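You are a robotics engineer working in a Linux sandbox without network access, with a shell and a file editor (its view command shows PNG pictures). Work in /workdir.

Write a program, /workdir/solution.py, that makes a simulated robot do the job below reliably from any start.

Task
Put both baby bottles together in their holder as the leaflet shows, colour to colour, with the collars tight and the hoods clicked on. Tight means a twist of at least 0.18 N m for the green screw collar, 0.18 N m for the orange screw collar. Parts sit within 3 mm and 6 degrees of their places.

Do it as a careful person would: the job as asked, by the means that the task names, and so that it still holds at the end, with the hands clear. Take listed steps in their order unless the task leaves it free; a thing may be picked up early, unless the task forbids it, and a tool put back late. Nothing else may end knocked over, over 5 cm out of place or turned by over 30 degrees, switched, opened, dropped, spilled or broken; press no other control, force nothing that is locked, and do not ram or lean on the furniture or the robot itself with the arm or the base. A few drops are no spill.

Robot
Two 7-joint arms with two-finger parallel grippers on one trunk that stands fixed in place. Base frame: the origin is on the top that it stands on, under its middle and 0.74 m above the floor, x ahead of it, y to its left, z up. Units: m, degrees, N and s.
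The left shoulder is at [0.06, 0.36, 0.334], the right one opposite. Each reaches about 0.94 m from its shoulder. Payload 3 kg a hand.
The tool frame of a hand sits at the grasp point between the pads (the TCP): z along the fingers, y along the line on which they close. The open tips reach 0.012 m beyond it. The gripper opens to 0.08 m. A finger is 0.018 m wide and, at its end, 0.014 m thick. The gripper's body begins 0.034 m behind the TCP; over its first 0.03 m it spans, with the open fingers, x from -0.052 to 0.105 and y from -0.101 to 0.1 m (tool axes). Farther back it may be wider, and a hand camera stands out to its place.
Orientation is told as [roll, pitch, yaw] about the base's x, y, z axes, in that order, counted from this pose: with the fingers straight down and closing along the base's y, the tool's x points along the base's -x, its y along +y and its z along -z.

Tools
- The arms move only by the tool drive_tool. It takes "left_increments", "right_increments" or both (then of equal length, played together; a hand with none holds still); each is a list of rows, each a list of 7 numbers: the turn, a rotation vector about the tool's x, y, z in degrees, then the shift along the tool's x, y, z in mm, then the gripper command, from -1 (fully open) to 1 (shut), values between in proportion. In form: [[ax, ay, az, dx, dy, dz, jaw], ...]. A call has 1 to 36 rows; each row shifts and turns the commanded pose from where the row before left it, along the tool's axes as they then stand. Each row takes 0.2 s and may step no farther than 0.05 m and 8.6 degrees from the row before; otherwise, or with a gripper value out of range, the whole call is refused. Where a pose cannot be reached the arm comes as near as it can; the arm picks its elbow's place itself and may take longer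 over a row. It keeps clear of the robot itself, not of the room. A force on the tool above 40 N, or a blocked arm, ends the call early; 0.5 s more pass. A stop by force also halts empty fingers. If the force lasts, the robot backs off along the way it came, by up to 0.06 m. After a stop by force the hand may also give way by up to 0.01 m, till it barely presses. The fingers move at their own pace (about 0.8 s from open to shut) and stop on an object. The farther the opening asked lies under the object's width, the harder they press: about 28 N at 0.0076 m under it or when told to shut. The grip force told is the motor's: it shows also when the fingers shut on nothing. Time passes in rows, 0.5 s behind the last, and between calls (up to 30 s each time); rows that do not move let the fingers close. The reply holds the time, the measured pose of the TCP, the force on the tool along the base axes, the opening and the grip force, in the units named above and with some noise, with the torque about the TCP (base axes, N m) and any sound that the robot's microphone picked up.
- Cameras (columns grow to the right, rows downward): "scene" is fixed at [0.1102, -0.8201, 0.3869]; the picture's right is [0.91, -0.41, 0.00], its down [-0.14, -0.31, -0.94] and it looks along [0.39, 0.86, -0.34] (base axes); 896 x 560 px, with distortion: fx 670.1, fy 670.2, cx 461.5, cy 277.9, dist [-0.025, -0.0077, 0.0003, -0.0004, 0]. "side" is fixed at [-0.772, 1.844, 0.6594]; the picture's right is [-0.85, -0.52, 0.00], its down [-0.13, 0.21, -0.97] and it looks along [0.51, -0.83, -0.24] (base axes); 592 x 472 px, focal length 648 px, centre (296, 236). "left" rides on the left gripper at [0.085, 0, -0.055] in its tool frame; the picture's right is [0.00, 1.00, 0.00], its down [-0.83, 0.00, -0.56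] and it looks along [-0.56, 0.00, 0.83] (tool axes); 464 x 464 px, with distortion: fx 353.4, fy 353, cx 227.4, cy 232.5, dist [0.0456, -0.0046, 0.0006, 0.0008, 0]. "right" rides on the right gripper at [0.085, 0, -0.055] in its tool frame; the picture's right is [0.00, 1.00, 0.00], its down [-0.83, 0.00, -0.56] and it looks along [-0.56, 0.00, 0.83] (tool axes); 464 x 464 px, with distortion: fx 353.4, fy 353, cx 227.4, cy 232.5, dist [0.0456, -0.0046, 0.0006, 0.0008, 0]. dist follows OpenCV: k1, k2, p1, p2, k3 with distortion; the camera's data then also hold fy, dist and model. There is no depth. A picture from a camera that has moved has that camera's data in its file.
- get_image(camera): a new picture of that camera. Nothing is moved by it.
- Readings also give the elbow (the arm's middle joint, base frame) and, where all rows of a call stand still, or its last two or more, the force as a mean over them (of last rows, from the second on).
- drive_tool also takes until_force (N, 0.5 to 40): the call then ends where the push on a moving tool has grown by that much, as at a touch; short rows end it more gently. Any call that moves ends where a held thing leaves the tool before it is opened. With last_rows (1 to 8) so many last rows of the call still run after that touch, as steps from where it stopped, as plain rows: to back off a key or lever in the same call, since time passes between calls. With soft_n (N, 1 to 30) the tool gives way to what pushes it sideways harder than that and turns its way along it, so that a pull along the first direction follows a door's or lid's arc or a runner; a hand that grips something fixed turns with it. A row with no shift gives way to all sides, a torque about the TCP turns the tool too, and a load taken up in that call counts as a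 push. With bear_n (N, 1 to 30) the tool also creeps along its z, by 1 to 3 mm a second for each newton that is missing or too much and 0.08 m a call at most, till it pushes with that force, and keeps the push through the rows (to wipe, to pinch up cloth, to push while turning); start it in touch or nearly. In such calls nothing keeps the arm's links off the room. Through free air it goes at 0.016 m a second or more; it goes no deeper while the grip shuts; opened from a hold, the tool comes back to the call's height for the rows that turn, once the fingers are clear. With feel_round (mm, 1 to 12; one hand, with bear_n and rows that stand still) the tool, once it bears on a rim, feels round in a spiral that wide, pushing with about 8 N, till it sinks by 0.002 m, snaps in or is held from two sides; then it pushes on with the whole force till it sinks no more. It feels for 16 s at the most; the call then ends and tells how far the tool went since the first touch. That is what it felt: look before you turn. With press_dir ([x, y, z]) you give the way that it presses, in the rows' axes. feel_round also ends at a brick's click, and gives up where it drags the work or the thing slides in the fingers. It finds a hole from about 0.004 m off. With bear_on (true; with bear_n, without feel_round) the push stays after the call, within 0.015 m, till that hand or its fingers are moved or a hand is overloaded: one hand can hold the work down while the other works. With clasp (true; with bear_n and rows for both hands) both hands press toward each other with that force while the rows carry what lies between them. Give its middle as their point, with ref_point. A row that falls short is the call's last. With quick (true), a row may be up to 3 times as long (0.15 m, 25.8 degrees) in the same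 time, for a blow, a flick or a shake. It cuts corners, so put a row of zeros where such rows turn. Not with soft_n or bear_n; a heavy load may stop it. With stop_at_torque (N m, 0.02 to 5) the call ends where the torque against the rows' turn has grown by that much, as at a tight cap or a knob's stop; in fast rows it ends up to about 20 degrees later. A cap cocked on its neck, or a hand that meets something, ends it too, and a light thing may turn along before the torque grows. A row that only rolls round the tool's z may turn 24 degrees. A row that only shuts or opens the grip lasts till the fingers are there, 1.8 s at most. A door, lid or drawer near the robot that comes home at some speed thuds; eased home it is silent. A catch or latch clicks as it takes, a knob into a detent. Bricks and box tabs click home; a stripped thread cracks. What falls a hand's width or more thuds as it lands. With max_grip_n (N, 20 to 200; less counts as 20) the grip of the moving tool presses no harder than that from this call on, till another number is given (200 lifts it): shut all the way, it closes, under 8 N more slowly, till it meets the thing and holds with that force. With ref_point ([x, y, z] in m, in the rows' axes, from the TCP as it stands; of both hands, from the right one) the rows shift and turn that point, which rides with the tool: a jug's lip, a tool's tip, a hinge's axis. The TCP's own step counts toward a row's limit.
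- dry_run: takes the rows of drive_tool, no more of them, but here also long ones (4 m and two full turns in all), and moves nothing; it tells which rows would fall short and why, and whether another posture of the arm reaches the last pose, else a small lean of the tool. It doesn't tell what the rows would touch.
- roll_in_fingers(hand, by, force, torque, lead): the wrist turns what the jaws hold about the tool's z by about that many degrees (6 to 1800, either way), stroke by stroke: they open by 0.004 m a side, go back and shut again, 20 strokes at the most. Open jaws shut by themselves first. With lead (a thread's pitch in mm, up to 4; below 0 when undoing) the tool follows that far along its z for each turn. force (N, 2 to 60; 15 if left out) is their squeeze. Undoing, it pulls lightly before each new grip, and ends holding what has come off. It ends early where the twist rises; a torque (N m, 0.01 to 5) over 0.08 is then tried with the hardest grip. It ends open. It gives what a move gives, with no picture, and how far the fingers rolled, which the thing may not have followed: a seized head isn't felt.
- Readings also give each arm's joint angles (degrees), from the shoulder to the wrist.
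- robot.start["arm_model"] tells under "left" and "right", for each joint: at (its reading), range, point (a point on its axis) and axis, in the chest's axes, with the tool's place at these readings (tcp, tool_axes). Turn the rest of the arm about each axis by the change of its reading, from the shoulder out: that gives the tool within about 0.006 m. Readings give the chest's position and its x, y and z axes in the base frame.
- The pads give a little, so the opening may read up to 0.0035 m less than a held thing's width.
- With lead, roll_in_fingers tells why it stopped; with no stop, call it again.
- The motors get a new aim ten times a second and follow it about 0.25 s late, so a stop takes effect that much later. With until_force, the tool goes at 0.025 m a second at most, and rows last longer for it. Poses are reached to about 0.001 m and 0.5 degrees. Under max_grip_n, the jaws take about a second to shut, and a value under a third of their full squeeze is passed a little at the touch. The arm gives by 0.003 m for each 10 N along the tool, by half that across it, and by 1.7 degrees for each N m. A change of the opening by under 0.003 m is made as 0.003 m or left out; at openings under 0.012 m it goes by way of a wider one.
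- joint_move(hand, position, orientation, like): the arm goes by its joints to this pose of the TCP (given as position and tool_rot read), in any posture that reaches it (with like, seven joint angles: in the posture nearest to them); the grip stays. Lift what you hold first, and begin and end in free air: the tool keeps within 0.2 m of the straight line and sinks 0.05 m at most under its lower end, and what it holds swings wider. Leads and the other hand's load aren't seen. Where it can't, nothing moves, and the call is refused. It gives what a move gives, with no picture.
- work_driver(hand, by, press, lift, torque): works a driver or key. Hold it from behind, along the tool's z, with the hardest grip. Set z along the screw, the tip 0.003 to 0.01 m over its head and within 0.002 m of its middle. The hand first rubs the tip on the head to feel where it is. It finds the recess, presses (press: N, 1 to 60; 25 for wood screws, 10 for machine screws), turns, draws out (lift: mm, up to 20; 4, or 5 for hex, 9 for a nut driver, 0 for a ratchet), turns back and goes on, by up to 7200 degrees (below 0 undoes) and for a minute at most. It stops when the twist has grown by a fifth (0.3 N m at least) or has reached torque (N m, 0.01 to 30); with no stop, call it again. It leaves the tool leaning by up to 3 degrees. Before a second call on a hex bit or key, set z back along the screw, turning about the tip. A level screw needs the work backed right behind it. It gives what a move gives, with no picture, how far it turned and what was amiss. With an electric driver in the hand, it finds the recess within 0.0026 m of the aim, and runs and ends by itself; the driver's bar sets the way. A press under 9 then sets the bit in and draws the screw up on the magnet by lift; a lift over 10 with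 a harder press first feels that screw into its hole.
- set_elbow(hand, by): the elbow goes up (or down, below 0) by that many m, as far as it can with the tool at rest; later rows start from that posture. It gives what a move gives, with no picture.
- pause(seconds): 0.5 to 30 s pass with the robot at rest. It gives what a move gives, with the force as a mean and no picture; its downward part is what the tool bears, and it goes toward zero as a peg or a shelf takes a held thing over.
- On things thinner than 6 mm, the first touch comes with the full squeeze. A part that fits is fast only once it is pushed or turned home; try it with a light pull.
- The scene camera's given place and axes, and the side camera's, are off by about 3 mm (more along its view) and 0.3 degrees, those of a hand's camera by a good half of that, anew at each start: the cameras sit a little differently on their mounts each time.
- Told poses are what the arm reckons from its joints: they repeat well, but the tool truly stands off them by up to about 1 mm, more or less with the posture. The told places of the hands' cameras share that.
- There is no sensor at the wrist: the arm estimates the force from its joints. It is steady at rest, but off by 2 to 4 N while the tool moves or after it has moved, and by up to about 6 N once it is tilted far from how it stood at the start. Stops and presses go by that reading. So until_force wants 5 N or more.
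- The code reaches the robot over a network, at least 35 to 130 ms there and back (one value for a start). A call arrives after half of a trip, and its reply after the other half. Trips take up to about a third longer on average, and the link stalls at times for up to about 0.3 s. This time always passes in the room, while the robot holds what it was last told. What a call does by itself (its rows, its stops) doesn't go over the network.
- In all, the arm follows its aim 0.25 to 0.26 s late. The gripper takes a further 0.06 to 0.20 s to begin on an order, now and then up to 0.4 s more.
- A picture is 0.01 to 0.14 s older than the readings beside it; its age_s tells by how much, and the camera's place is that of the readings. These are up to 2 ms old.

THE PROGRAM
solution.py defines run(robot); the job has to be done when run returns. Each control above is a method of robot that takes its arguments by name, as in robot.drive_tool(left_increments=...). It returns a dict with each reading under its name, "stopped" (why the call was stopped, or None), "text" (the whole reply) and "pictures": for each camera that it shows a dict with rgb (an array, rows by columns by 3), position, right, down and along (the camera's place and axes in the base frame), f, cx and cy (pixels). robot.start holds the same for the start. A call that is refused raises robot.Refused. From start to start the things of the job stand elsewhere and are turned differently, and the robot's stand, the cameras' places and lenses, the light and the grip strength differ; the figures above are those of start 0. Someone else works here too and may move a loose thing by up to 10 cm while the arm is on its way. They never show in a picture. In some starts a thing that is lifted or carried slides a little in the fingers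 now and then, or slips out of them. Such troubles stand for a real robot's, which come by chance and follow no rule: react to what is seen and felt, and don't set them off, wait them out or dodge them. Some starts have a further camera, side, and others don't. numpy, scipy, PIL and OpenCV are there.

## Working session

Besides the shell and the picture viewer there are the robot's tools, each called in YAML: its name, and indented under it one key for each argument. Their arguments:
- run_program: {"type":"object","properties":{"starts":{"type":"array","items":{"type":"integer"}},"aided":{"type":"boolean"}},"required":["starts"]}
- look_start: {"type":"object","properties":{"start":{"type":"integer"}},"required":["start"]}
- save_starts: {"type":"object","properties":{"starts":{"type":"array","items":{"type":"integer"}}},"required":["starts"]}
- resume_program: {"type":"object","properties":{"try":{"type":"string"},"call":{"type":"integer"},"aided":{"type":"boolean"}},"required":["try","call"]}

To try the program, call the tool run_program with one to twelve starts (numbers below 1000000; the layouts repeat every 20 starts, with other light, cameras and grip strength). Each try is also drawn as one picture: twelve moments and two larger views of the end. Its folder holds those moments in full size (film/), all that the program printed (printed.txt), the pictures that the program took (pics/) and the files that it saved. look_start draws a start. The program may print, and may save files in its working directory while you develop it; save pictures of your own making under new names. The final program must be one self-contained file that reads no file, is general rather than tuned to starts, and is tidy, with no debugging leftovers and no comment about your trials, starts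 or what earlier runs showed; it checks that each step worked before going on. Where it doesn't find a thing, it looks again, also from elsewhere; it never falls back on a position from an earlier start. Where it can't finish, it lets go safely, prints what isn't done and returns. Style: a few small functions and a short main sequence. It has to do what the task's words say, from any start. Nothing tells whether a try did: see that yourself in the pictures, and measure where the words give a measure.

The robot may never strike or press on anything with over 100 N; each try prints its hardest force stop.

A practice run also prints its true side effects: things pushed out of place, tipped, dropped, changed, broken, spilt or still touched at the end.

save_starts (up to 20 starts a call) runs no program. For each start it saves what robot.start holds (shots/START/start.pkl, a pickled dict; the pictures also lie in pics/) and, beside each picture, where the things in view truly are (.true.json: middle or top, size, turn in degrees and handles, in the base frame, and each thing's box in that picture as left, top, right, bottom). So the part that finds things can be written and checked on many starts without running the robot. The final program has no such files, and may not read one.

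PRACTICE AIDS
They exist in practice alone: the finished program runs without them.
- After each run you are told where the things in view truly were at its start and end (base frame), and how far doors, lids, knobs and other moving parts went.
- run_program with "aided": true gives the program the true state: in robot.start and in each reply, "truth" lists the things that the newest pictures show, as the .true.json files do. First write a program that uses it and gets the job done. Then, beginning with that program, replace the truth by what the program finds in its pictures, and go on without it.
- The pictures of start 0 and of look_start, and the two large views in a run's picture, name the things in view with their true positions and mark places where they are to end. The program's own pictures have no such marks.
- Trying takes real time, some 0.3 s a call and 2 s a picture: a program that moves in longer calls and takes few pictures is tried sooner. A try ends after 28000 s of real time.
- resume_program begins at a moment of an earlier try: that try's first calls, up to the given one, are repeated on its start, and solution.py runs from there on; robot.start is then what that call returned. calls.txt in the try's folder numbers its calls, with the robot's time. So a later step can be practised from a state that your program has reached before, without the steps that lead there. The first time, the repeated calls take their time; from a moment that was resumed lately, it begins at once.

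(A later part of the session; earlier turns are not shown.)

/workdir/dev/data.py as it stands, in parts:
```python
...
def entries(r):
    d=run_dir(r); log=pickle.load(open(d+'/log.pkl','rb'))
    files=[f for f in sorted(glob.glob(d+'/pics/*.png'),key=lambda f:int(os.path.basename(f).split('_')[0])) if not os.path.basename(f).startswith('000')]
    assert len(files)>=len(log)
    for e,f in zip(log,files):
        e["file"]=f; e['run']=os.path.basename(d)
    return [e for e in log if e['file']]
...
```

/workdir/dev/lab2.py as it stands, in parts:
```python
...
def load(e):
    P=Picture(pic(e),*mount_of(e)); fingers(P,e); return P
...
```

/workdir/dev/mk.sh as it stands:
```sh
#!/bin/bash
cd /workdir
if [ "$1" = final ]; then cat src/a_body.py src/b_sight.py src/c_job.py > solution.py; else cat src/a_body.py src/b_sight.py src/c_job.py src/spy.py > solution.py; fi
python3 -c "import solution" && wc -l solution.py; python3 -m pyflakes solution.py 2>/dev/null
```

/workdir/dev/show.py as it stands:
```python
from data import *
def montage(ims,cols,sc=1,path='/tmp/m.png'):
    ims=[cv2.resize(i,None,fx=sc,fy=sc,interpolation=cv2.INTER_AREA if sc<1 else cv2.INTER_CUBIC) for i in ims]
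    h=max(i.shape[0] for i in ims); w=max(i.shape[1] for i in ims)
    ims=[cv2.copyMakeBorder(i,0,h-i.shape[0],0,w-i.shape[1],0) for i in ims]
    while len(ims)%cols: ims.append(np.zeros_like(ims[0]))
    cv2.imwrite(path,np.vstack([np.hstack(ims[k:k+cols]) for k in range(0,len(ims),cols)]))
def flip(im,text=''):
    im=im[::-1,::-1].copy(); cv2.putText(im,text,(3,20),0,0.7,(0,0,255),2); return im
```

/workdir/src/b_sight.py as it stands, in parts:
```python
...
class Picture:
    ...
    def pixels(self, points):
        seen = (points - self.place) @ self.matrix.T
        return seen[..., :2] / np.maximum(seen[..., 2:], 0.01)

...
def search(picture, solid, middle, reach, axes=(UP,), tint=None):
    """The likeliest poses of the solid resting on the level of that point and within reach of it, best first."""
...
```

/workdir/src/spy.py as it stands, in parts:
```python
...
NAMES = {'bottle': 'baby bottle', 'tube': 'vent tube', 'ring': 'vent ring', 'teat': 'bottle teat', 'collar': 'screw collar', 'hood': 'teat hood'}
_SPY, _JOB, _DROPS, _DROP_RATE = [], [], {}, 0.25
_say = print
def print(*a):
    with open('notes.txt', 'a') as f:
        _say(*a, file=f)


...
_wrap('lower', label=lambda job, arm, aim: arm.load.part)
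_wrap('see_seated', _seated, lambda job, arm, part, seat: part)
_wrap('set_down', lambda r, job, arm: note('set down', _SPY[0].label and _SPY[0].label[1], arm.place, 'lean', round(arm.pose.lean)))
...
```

run_program:
  starts: [21,22,24,25,29]
  aided: true

```text
start 21: the program ran to its end; ended at 426 s after 132 calls; force stops 0; side effects: none; picture: runs/031_start21/film.png
truly, at the start (base frame, m): twin bottle holder middle [0.31, 0.009, 0.019], turned 95.0 degrees; green baby bottle middle [0.414, 0.449, 0.062], turned -89.0 degrees; blue vent tube middle [0.416, 0.364, 0.056], turned -89.0 degrees; white vent ring middle [0.418, 0.279, 0.015], turned -89.0 degrees; baby bottle teat middle [0.303, 0.276, 0.023], turned -89.0 degrees; orange baby bottle middle [0.425, -0.421, 0.062], turned -89.0 degrees; blue vent tube middle [0.424, -0.336, 0.056], turned -89.0 degrees; white vent ring middle [0.422, -0.251, 0.015], turned -89.0 degrees; baby bottle teat middle [0.307, -0.253, 0.023], turned -89.0 degrees; green screw collar middle [0.301, 0.361, 0.017], turned -89.0 degrees; green teat hood middle [0.299, 0.446, 0.029], turned -89.0 degrees; orange screw collar middle [0.309, -0.338, 0.017], turned -89.0 degrees; orange teat hood middle [0.31, -0.423, 0.029], turned -89.0 degrees; baby bottle leaflet middle [0.625, 0.0, 0.133], turned -90.0 degrees; teal t-shirt middle [0.613, -0.411, 0.032], its own corners (two of the hem, then the upper outer ends) [[0.534, -0.415, 0.001], [0.606, -0.407, 0.001], [0.662, -0.509, 0.001], [0.558, -0.334, 0.001]], the middle of its top edge [0.697, -0.433, 0.005], 21% lying open; second bottle tray middle [0.364, -0.337, 0.022], turned -89.0 degrees
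truly, at the end (base frame, m): twin bottle holder middle [0.309, 0.009, 0.019], turned 95.0 degrees; green baby bottle middle [0.313, -0.045, 0.067], turned 179.0 degrees; blue vent tube middle [0.416, 0.364, 0.056], turned -89.0 degrees; white vent ring middle [0.418, 0.279, 0.015], turned -89.0 degrees; baby bottle teat middle [0.303, 0.276, 0.023], turned -89.0 degrees; orange baby bottle middle [0.52, -0.009, 0.057], turned -125.0 degrees; blue vent tube middle [0.424, -0.336, 0.056], turned -89.0 degrees; white vent ring middle [0.422, -0.251, 0.015], turned -89.0 degrees; baby bottle teat middle [0.307, -0.253, 0.023], turned -89.0 degrees; green screw collar middle [0.301, 0.361, 0.017], turned -89.0 degrees; green teat hood middle [0.299, 0.446, 0.029], turned -89.0 degrees; orange screw collar middle [0.309, -0.338, 0.017], turned -89.0 degrees; orange teat hood middle [0.31, -0.423, 0.029], turned -89.0 degrees; first bottle tray middle [0.356, 0.363, 0.022], turned -89.0 degrees; second bottle tray middle [0.364, -0.337, 0.022], turned -89.0 degrees; teal t-shirt middle [0.613, -0.411, 0.032], its own corners (two of the hem, then the upper outer ends) [[0.534, -0.415, 0.001], [0.606, -0.407, 0.001], [0.662, -0.509, 0.001], [0.558, -0.334, 0.001]], the middle of its top edge [0.697, -0.433, 0.005], 21% lying open
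Stopped: no clear way for the hand. Not done: put on orange bottle; put on green tube; put on orange

start 22: the program ran to its end; ended at 1112 s after 662 calls; force stops 0; side effects: none; picture: runs/031_start22/film.png
truly, at the start (base frame, m): twin bottle holder middle [0.231, 0.037, 0.019], turned -54.0 degrees; green baby bottle middle [0.36, 0.409, 0.062], turned -89.0 degrees; blue vent tube middle [0.362, 0.324, 0.056], turned -89.0 degrees; white vent ring middle [0.363, 0.239, 0.015], turned -89.0 degrees; baby bottle teat middle [0.248, 0.237, 0.023], turned -89.0 degrees; orange baby bottle middle [0.374, -0.405, 0.062], turned -90.0 degrees; blue vent tube middle [0.374, -0.32, 0.056], turned -90.0 degrees; white vent ring middle [0.375, -0.235, 0.015], turned -90.0 degrees; baby bottle teat middle [0.26, -0.234, 0.023], turned -90.0 degrees; green screw collar middle [0.247, 0.322, 0.017], turned -89.0 degrees; green teat hood middle [0.245, 0.407, 0.029], turned -89.0 degrees; orange screw collar middle [0.259, -0.319, 0.017], turned -90.0 degrees; orange teat hood middle [0.259, -0.404, 0.029], turned -90.0 degrees; teal t-shirt middle [0.563, -0.411, 0.032], its own corners (two of the hem, then the upper outer ends) [[0.484, -0.415, 0.001], [0.556, -0.407, 0.001], [0.612, -0.509, 0.001], [0.508, -0.334, 0.001]], the middle of its top edge [0.647, -0.433, 0.005], 21% lying open; baby bottle leaflet middle [0.577, -0.005, 0.133], turned -90.0 degrees; first bottle tray middle [0.302, 0.323, 0.022], turned -89.0 degrees
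truly, at the end (base frame, m): twin bottle holder middle [0.23, 0.036, 0.019], turned -55.0 degrees; green baby bottle middle [0.197, 0.082, 0.067], turned 178.0 degrees; blue vent tube middle [0.197, 0.082, 0.089], turned -145.0 degrees; white vent ring middle [0.197, 0.082, 0.13], turned -107.0 degrees; baby bottle teat middle [0.197, 0.082, 0.151], turned -100.0 degrees; orange baby bottle middle [0.262, -0.009, 0.067], turned -92.0 degrees; blue vent tube middle [0.262, -0.01, 0.089], turned -55.0 degrees; white vent ring middle [0.262, -0.01, 0.13], turned -98.0 degrees; baby bottle teat middle [0.262, -0.01, 0.151], turned -96.0 degrees; green screw collar middle [0.197, 0.082, 0.125], turned 122.0 degrees; green teat hood middle [0.197, 0.082, 0.152], turned 153.0 degrees; orange screw collar middle [0.262, -0.009, 0.125], turned 76.0 degrees; orange teat hood middle [0.262, -0.009, 0.152], turned 37.0 degrees; first bottle tray middle [0.302, 0.323, 0.022], turned -89.0 degrees; second bottle tray middle [0.327, -0.318, 0.022], turned -93.0 degrees; teal t-shirt middle [0.563, -0.411, 0.032], its own corners (two of the hem, then the upper outer ends) [[0.484, -0.415, 0.001], [0.556, -0.407, 0.001], [0.612, -0.509, 0.001], [0.508, -0.334, 0.001]], the middle of its top edge [0.647, -0.433, 0.005], 20% lying open

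start 24: the program ran to its end; ended at 906 s after 567 calls; force stops 0; side effects: none; picture: runs/031_start24/film.png
truly, at the start (base frame, m): twin bottle holder middle [0.283, -0.02, 0.019], turned 142.0 degrees; green baby bottle middle [0.431, 0.394, 0.062], turned -91.0 degrees; blue vent tube middle [0.43, 0.309, 0.056], turned -91.0 degrees; white vent ring middle [0.429, 0.224, 0.015], turned -91.0 degrees; baby bottle teat middle [0.314, 0.226, 0.023], turned -91.0 degrees; orange baby bottle middle [0.409, -0.396, 0.062], turned -92.0 degrees; blue vent tube middle [0.411, -0.311, 0.056], turned -92.0 degrees; white vent ring middle [0.414, -0.226, 0.015], turned -92.0 degrees; baby bottle teat middle [0.299, -0.223, 0.023], turned -92.0 degrees; green screw collar middle [0.315, 0.311, 0.017], turned -91.0 degrees; green teat hood middle [0.316, 0.396, 0.029], turned -91.0 degrees; orange screw collar middle [0.296, -0.308, 0.017], turned -92.0 degrees; orange teat hood middle [0.294, -0.393, 0.029], turned -92.0 degrees; teal t-shirt middle [0.613, -0.41, 0.032], its own corners (two of the hem, then the upper outer ends) [[0.534, -0.415, 0.001], [0.606, -0.407, 0.001], [0.662, -0.509, 0.001], [0.558, -0.334, 0.001]], the middle of its top edge [0.697, -0.433, 0.005], 21% lying open; second bottle tray middle [0.351, -0.309, 0.022], turned -92.0 degrees; baby bottle leaflet middle [0.629, 0.02, 0.133], turned -90.0 degrees
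truly, at the end (base frame, m): twin bottle holder middle [0.282, -0.021, 0.019], turned 143.0 degrees; green baby bottle middle [0.328, -0.055, 0.067], turned 116.0 degrees; blue vent tube middle [0.328, -0.054, 0.089], turned -137.0 degrees; white vent ring middle [0.328, -0.054, 0.13], turned -152.0 degrees; baby bottle teat middle [0.328, -0.054, 0.151], turned -96.0 degrees; orange baby bottle middle [0.237, 0.014, 0.067], turned 20.0 degrees; blue vent tube middle [0.237, 0.015, 0.089], turned -44.0 degrees; white vent ring middle [0.237, 0.015, 0.13], turned -80.0 degrees; baby bottle teat middle [0.238, 0.015, 0.151], turned -77.0 degrees; green screw collar middle [0.328, -0.055, 0.125], turned 4.0 degrees; green teat hood middle [0.328, -0.055, 0.152], turned 155.0 degrees; orange screw collar middle [0.237, 0.014, 0.125], turned 63.0 degrees; orange teat hood middle [0.237, 0.014, 0.152], turned -25.0 degrees; first bottle tray middle [0.37, 0.31, 0.022], turned -91.0 degrees; second bottle tray middle [0.351, -0.309, 0.022], turned -92.0 degrees; teal t-shirt middle [0.613, -0.41, 0.032], its own corners (two of the hem, then the upper outer ends) [[0.534, -0.415, 0.001], [0.606, -0.407, 0.001], [0.662, -0.509, 0.001], [0.558, -0.334, 0.001]], the middle of its top edge [0.697, -0.433, 0.005], 21% lying open

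start 25: the program ran to its end; ended at 428 s after 269 calls; force stops 0; side effects: none; picture: runs/031_start25/film.png
truly, at the start (base frame, m): twin bottle holder middle [0.23, -0.009, 0.019], turned -176.0 degrees; green baby bottle middle [0.361, 0.384, 0.062], turned -91.0 degrees; blue vent tube middle [0.36, 0.299, 0.056], turned -91.0 degrees; white vent ring middle [0.358, 0.214, 0.015], turned -91.0 degrees; baby bottle teat middle [0.243, 0.216, 0.023], turned -91.0 degrees; orange baby bottle middle [0.374, -0.466, 0.062], turned -88.0 degrees; blue vent tube middle [0.372, -0.382, 0.056], turned -88.0 degrees; white vent ring middle [0.37, -0.297, 0.015], turned -88.0 degrees; baby bottle teat middle [0.255, -0.3, 0.023], turned -88.0 degrees; green screw collar middle [0.245, 0.301, 0.017], turned -91.0 degrees; green teat hood middle [0.246, 0.386, 0.029], turned -91.0 degrees; orange screw collar middle [0.257, -0.385, 0.017], turned -88.0 degrees; orange teat hood middle [0.259, -0.47, 0.029], turned -88.0 degrees; teal t-shirt middle [0.563, -0.46, 0.032], its own corners (two of the hem, then the upper outer ends) [[0.484, -0.465, 0.001], [0.556, -0.457, 0.001], [0.612, -0.559, 0.001], [0.508, -0.384, 0.001]], the middle of its top edge [0.647, -0.483, 0.005], 21% lying open; baby bottle leaflet middle [0.576, -0.054, 0.133], turned -90.0 degrees; second bottle tray middle [0.312, -0.383, 0.022], turned -88.0 degrees
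truly, at the end (base frame, m): twin bottle holder middle [0.23, -0.01, 0.019], turned -176.0 degrees; green baby bottle middle [0.285, -0.005, 0.067], turned 177.0 degrees; blue vent tube middle [0.285, -0.005, 0.089], turned -137.0 degrees; white vent ring middle [0.285, -0.005, 0.13], turned -103.0 degrees; baby bottle teat middle [0.284, -0.005, 0.151], turned -91.0 degrees; orange baby bottle middle [0.173, -0.015, 0.067], turned 12.0 degrees; blue vent tube middle [0.172, -0.015, 0.089], turned -22.0 degrees; white vent ring middle [0.172, -0.015, 0.13], turned -69.0 degrees; baby bottle teat middle [0.119, -0.023, 0.011], turned 5.0 degrees; green screw collar middle [0.245, 0.301, 0.017], turned -91.0 degrees; green teat hood middle [0.246, 0.386, 0.029], turned -91.0 degrees; orange screw collar middle [0.257, -0.385, 0.017], turned -88.0 degrees; orange teat hood middle [0.259, -0.47, 0.029], turned -88.0 degrees; second bottle tray middle [0.312, -0.383, 0.022], turned -88.0 degrees; teal t-shirt middle [0.563, -0.46, 0.032], its own corners (two of the hem, then the upper outer ends) [[0.484, -0.465, 0.001], [0.556, -0.457, 0.001], [0.612, -0.559, 0.001], [0.508, -0.384, 0.001]], the middle of its top edge [0.647, -0.483, 0.005], 21% lying open; first bottle tray middle [0.3, 0.3, 0.022], turned -91.0 degrees
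Stopped: no clear way for the hand. Not done: put on orange teat; put on green collar; put on orange

start 29: the program ran to its end; ended at 327 s after 118 calls; force stops 0; side effects: none; picture: runs/031_start29/film.png
truly, at the start (base frame, m): twin bottle holder middle [0.309, 0.058, 0.019], turned -18.0 degrees; green baby bottle middle [0.406, 0.405, 0.062], turned -88.0 degrees; blue vent tube middle [0.409, 0.32, 0.056], turned -88.0 degrees; white vent ring middle [0.412, 0.235, 0.015], turned -88.0 degrees; baby bottle teat middle [0.297, 0.231, 0.023], turned -88.0 degrees; orange baby bottle middle [0.412, -0.417, 0.062], turned -93.0 degrees; blue vent tube middle [0.416, -0.332, 0.056], turned -93.0 degrees; white vent ring middle [0.42, -0.247, 0.015], turned -93.0 degrees; baby bottle teat middle [0.305, -0.241, 0.023], turned -93.0 degrees; green screw collar middle [0.294, 0.316, 0.017], turned -88.0 degrees; green teat hood middle [0.291, 0.401, 0.029], turned -88.0 degrees; orange screw collar middle [0.301, -0.326, 0.017], turned -93.0 degrees; orange teat hood middle [0.297, -0.411, 0.029], turned -93.0 degrees; teal t-shirt middle [0.613, -0.411, 0.032], its own corners (two of the hem, then the upper outer ends) [[0.534, -0.415, 0.001], [0.606, -0.407, 0.001], [0.662, -0.509, 0.001], [0.558, -0.334, 0.001]], the middle of its top edge [0.697, -0.433, 0.005], 21% lying open; baby bottle leaflet middle [0.627, -0.086, 0.133], turned -88.0 degrees; second bottle tray middle [0.356, -0.329, 0.022], turned -93.0 degrees
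truly, at the end (base frame, m): twin bottle holder middle [0.309, 0.059, 0.019], turned -18.0 degrees; green baby bottle middle [0.254, 0.077, 0.067], turned -180.0 degrees; blue vent tube middle [0.409, 0.32, 0.056], turned -88.0 degrees; white vent ring middle [0.412, 0.235, 0.015], turned -88.0 degrees; baby bottle teat middle [0.297, 0.231, 0.023], turned -88.0 degrees; orange baby bottle middle [0.1, 0.017, 0.026], turned 145.0 degrees; blue vent tube middle [0.416, -0.332, 0.056], turned -93.0 degrees; white vent ring middle [0.42, -0.247, 0.015], turned -93.0 degrees; baby bottle teat middle [0.305, -0.241, 0.023], turned -93.0 degrees; green screw collar middle [0.294, 0.316, 0.017], turned -88.0 degrees; green teat hood middle [0.291, 0.401, 0.029], turned -88.0 degrees; orange screw collar middle [0.301, -0.326, 0.017], turned -93.0 degrees; orange teat hood middle [0.297, -0.411, 0.029], turned -93.0 degrees; second bottle tray middle [0.356, -0.329, 0.022], turned -93.0 degrees; first bottle tray middle [0.349, 0.318, 0.022], turned -88.0 degrees; teal t-shirt middle [0.613, -0.411, 0.032], its own corners (two of the hem, then the upper outer ends) [[0.534, -0.415, 0.001], [0.606, -0.407, 0.001], [0.662, -0.509, 0.001], [0.558, -0.334, 0.001]], the middle of its top edge [0.697, -0.433, 0.005], 21% lying open
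Stopped: no clear way for the hand. Not done: put on orange bottle; put on green tube; put on orange
```

```bash
cd /workdir; dev/drops.sh 031 300
```

```text
S21 
  69 DROP o-bottle: slip found(93/142 0.46 ERR29) found(89/142 0.37 ERR89) moved NOWAY@96 NOWAY@98 NOWAY@100 NOWAY@102 NOWAY@104 NOWAY@106 NOWAY@108 NOWAY@110 NOWAY@112 NOWAY@114 NOWAY@116 NOWAY@118 NOWAY@120 NOWAY@122 NOWAY@124 NOWAY@126 NOWAY@128 
  Stopped: no clear way for the hand. Not done: put on orange bottle; put on green 
  END [('green', 'tube', 422, -33.0, 0), ('green', 'ring', 341, -114.8, 0)]
S22 
  67 o-bottle: slip found(0/0 0.63) got(10>10) 
  90 DROP o-bottle: slip found(98/90 0.55 ERR11) moved found(92/90 0.55) nudged@116 NOWAY@116 found(87/90 0.48) nudged@127 NOWAY@127 got(10>-80) down(-70) got(0>0) OK 
  197 o-tube: moved got(0>0) OK found(21/25 0.63) 
  254 o-ring: moved moved got(10>-15) down(-15) got(10>10) 
  293 DROP o-ring: slip found(6/0 0.77) got(10>11) OK 
  352 o-teat: moved got(30>30) OK 
  385 DROP g-collar: slip found(2/0 0.58) got(0>0) OK 
  427 o-collar: moved got(30>30) OK 
  609 o-hood: moved got(30>30) OK 
  END ok
S24 
  46 DROP g-bottle: slip found(90/83 0.39) got(55>-26) down(-25) got(0>0) OK 
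  188 DROP g-ring: slip found(20/157 0.67) found(6/180 0.79) nudged@210 NOWAY@210 got(0>0) OK 
  307 DROP g-collar: slip found(0/0 0.51) got(30>30) OK found(2/0 0.70) 
  516 o-hood: moved got(0>0) OK 
  END [('green', 'ring', 2, 0.3, 180)]
S25 
  208 DROP o-teat: slip found(107/114 0.46 ERR173) moved moved moved NOWAY@236 NOWAY@238 NOWAY@240 NOWAY@242 NOWAY@244 NOWAY@246 NOWAY@248 NOWAY@250 NOWAY@252 NOWAY@254 NOWAY@256 NOWAY@258 NOWAY@260 NOWAY@262 NOWAY@264 
  Stopped: no clear way for the hand. Not done: put on orange teat; put on green c 
  END [('green', 'collar', 310, -107.5, 0), ('green', 'hood', 394, -122.8, 0)]
S29 
  67 DROP o-bottle: slip found(95/90 0.55 ERR503) NOWAY@80 NOWAY@82 NOWAY@84 NOWAY@86 NOWAY@88 NOWAY@90 NOWAY@92 NOWAY@94 NOWAY@96 NOWAY@98 NOWAY@100 NOWAY@102 NOWAY@104 NOWAY@106 NOWAY@108 NOWAY@110 NOWAY@112 NOWAY@114 
  Stopped: no clear way for the hand. Not done: put on orange bottle; put on green 
  END [('green', 'tube', 288, -33.0, 0), ('green', 'ring', 222, -114.8, 0)]
```

```bash
cd /workdir/dev && cat > t4.py <<'E'
from lab2 import *
ims=[]
for e in entries('031_start24'):
    if e['label'] and e['label'][1] and e['label'][1][1]=='ring' and e['label'][0] in('fetch','see_seated'):
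        part=e['label'][1]; t=e['truth'][part]; P=load(e); c=np.array(t['centre'])
        d=np.linalg.norm(c-P.place); r=int(0.03*353/d); u=P.pixels(c).astype(int)
        im=cv2.copyMakeBorder(cv2.imread(e['file']),200,200,200,200,0)[u[1]+200-r:u[1]+200+r,u[0]+200-r:u[0]+200+r]
        if im.size==0: continue
        im=cv2.resize(im,(220,220),interpolation=cv2.INTER_CUBIC); cv2.putText(im,'%d t%d'%(e['call'],t['tilt']),(3,20),0,0.6,(0,0,255),2); ims.append(im)
montage(ims[:12],6)
E
python3 t4.py; cd ..; grep -h -E "SLID|slipped out" runs/02[2-9]*/notes.txt runs/03*/notes.txt | python3 -c "
import sys,re
for l in sys.stdin:
    m=re.search(r'SLID .*, .(\w+).\) \[(.*?)\].* z (.*)',l)
    if m and abs(float(m[2].split()[2]))>3.5: print(m[1],m[2].split()[2],'z',m[3][:5],end='; ')
"; grep -B2 -A1 "slipped out" runs/031_start22/notes.txt | head -5 | cut -c1-150;  grep -B3 -A1 "slipped out" runs/030_start23/notes.txt | tail -5 | cut -c1-150
```

```text
tube 4.2 z 0.259; hood 10.8 z 0.221; hood -13.6 z 0.140; teat 4.1 z 0.074; hood 3.7 z 0.225; bottle 21.1 z 0.116; bottle 5.1 z 0.147; tube 5.7 z 0.259; tube 4.2 z 0.257; ring 4.4 z 0.072; ring 4.7 z 0.179; tube 7.3 z 0.268; collar 9. z 0.221; bottle 4.4 z 0.138; 57 t88 seated ('green', 'bottle') dz -1.2 tilt 0.2 off 0.3 score 0.56 tint 1.00 err [ 0.5 -0.7 -1.2] true tilt 0
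67   stop: stopped in row 5 (right hand): the held thing left the tool; the commanded pose is now the
67 t103 !! Setback in fetch ('fetch', ('orange', 'bottle')) the part slipped out
73 t111 !! NOT seated ('orange', 'bottle') dz 0.0 tilt 1.4 off 0.7 score 0.18 tint 0.46 err [-110.4  396.8    5. ] true tilt 0
--
449 t684  stack green score 0.44 err [ 0.4 -1.1]
460 t698 seated ('green', 'hood') dz -0.1 tilt 0.6 off 0.1 score 0.66 tint 0.90 err [ 0.2 -0.9 -0.3] true tilt 0
470   stop: stopped in row 5 (right hand): the held thing left the tool; the commanded pose is now the
470 t711 !! Setback in fetch ('fetch', ('orange', 'hood')) the part slipped out
476 t720 !! NOT seated ('orange', 'hood') dz -5.7 tilt 5.0 off 2.4 score 0.22 tint 0.79 err [ 88.8 348.3 118.1] true tilt 0
```

View /tmp/m.png

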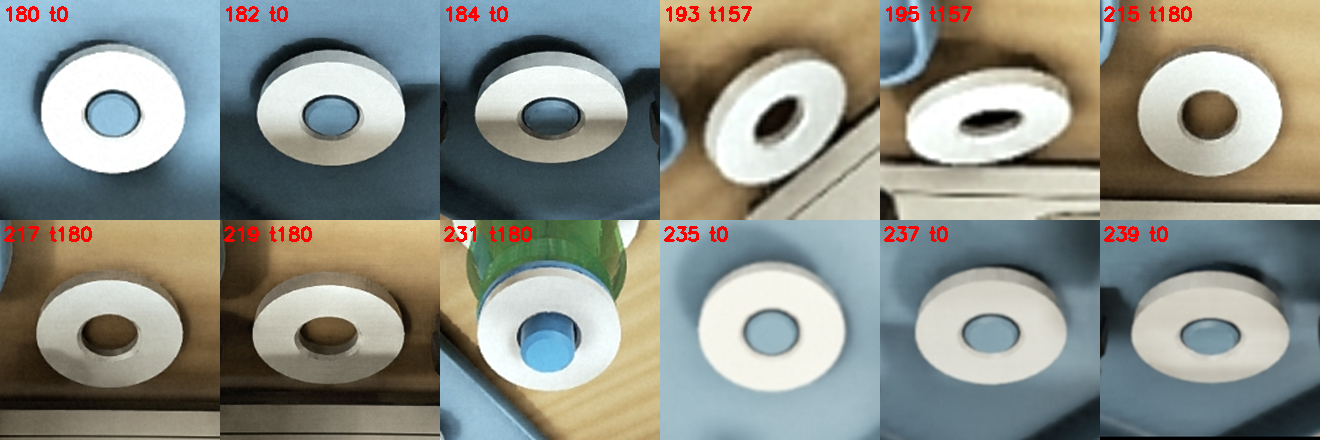

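```bash
cd /workdir && sed -i 's/_DROP_RATE = \[\], \[\], {}, 0.25/_DROP_RATE = [], [], {}, 0.0/' src/spy.py && dev/mk.sh
```

```text
1412 solution.py
```

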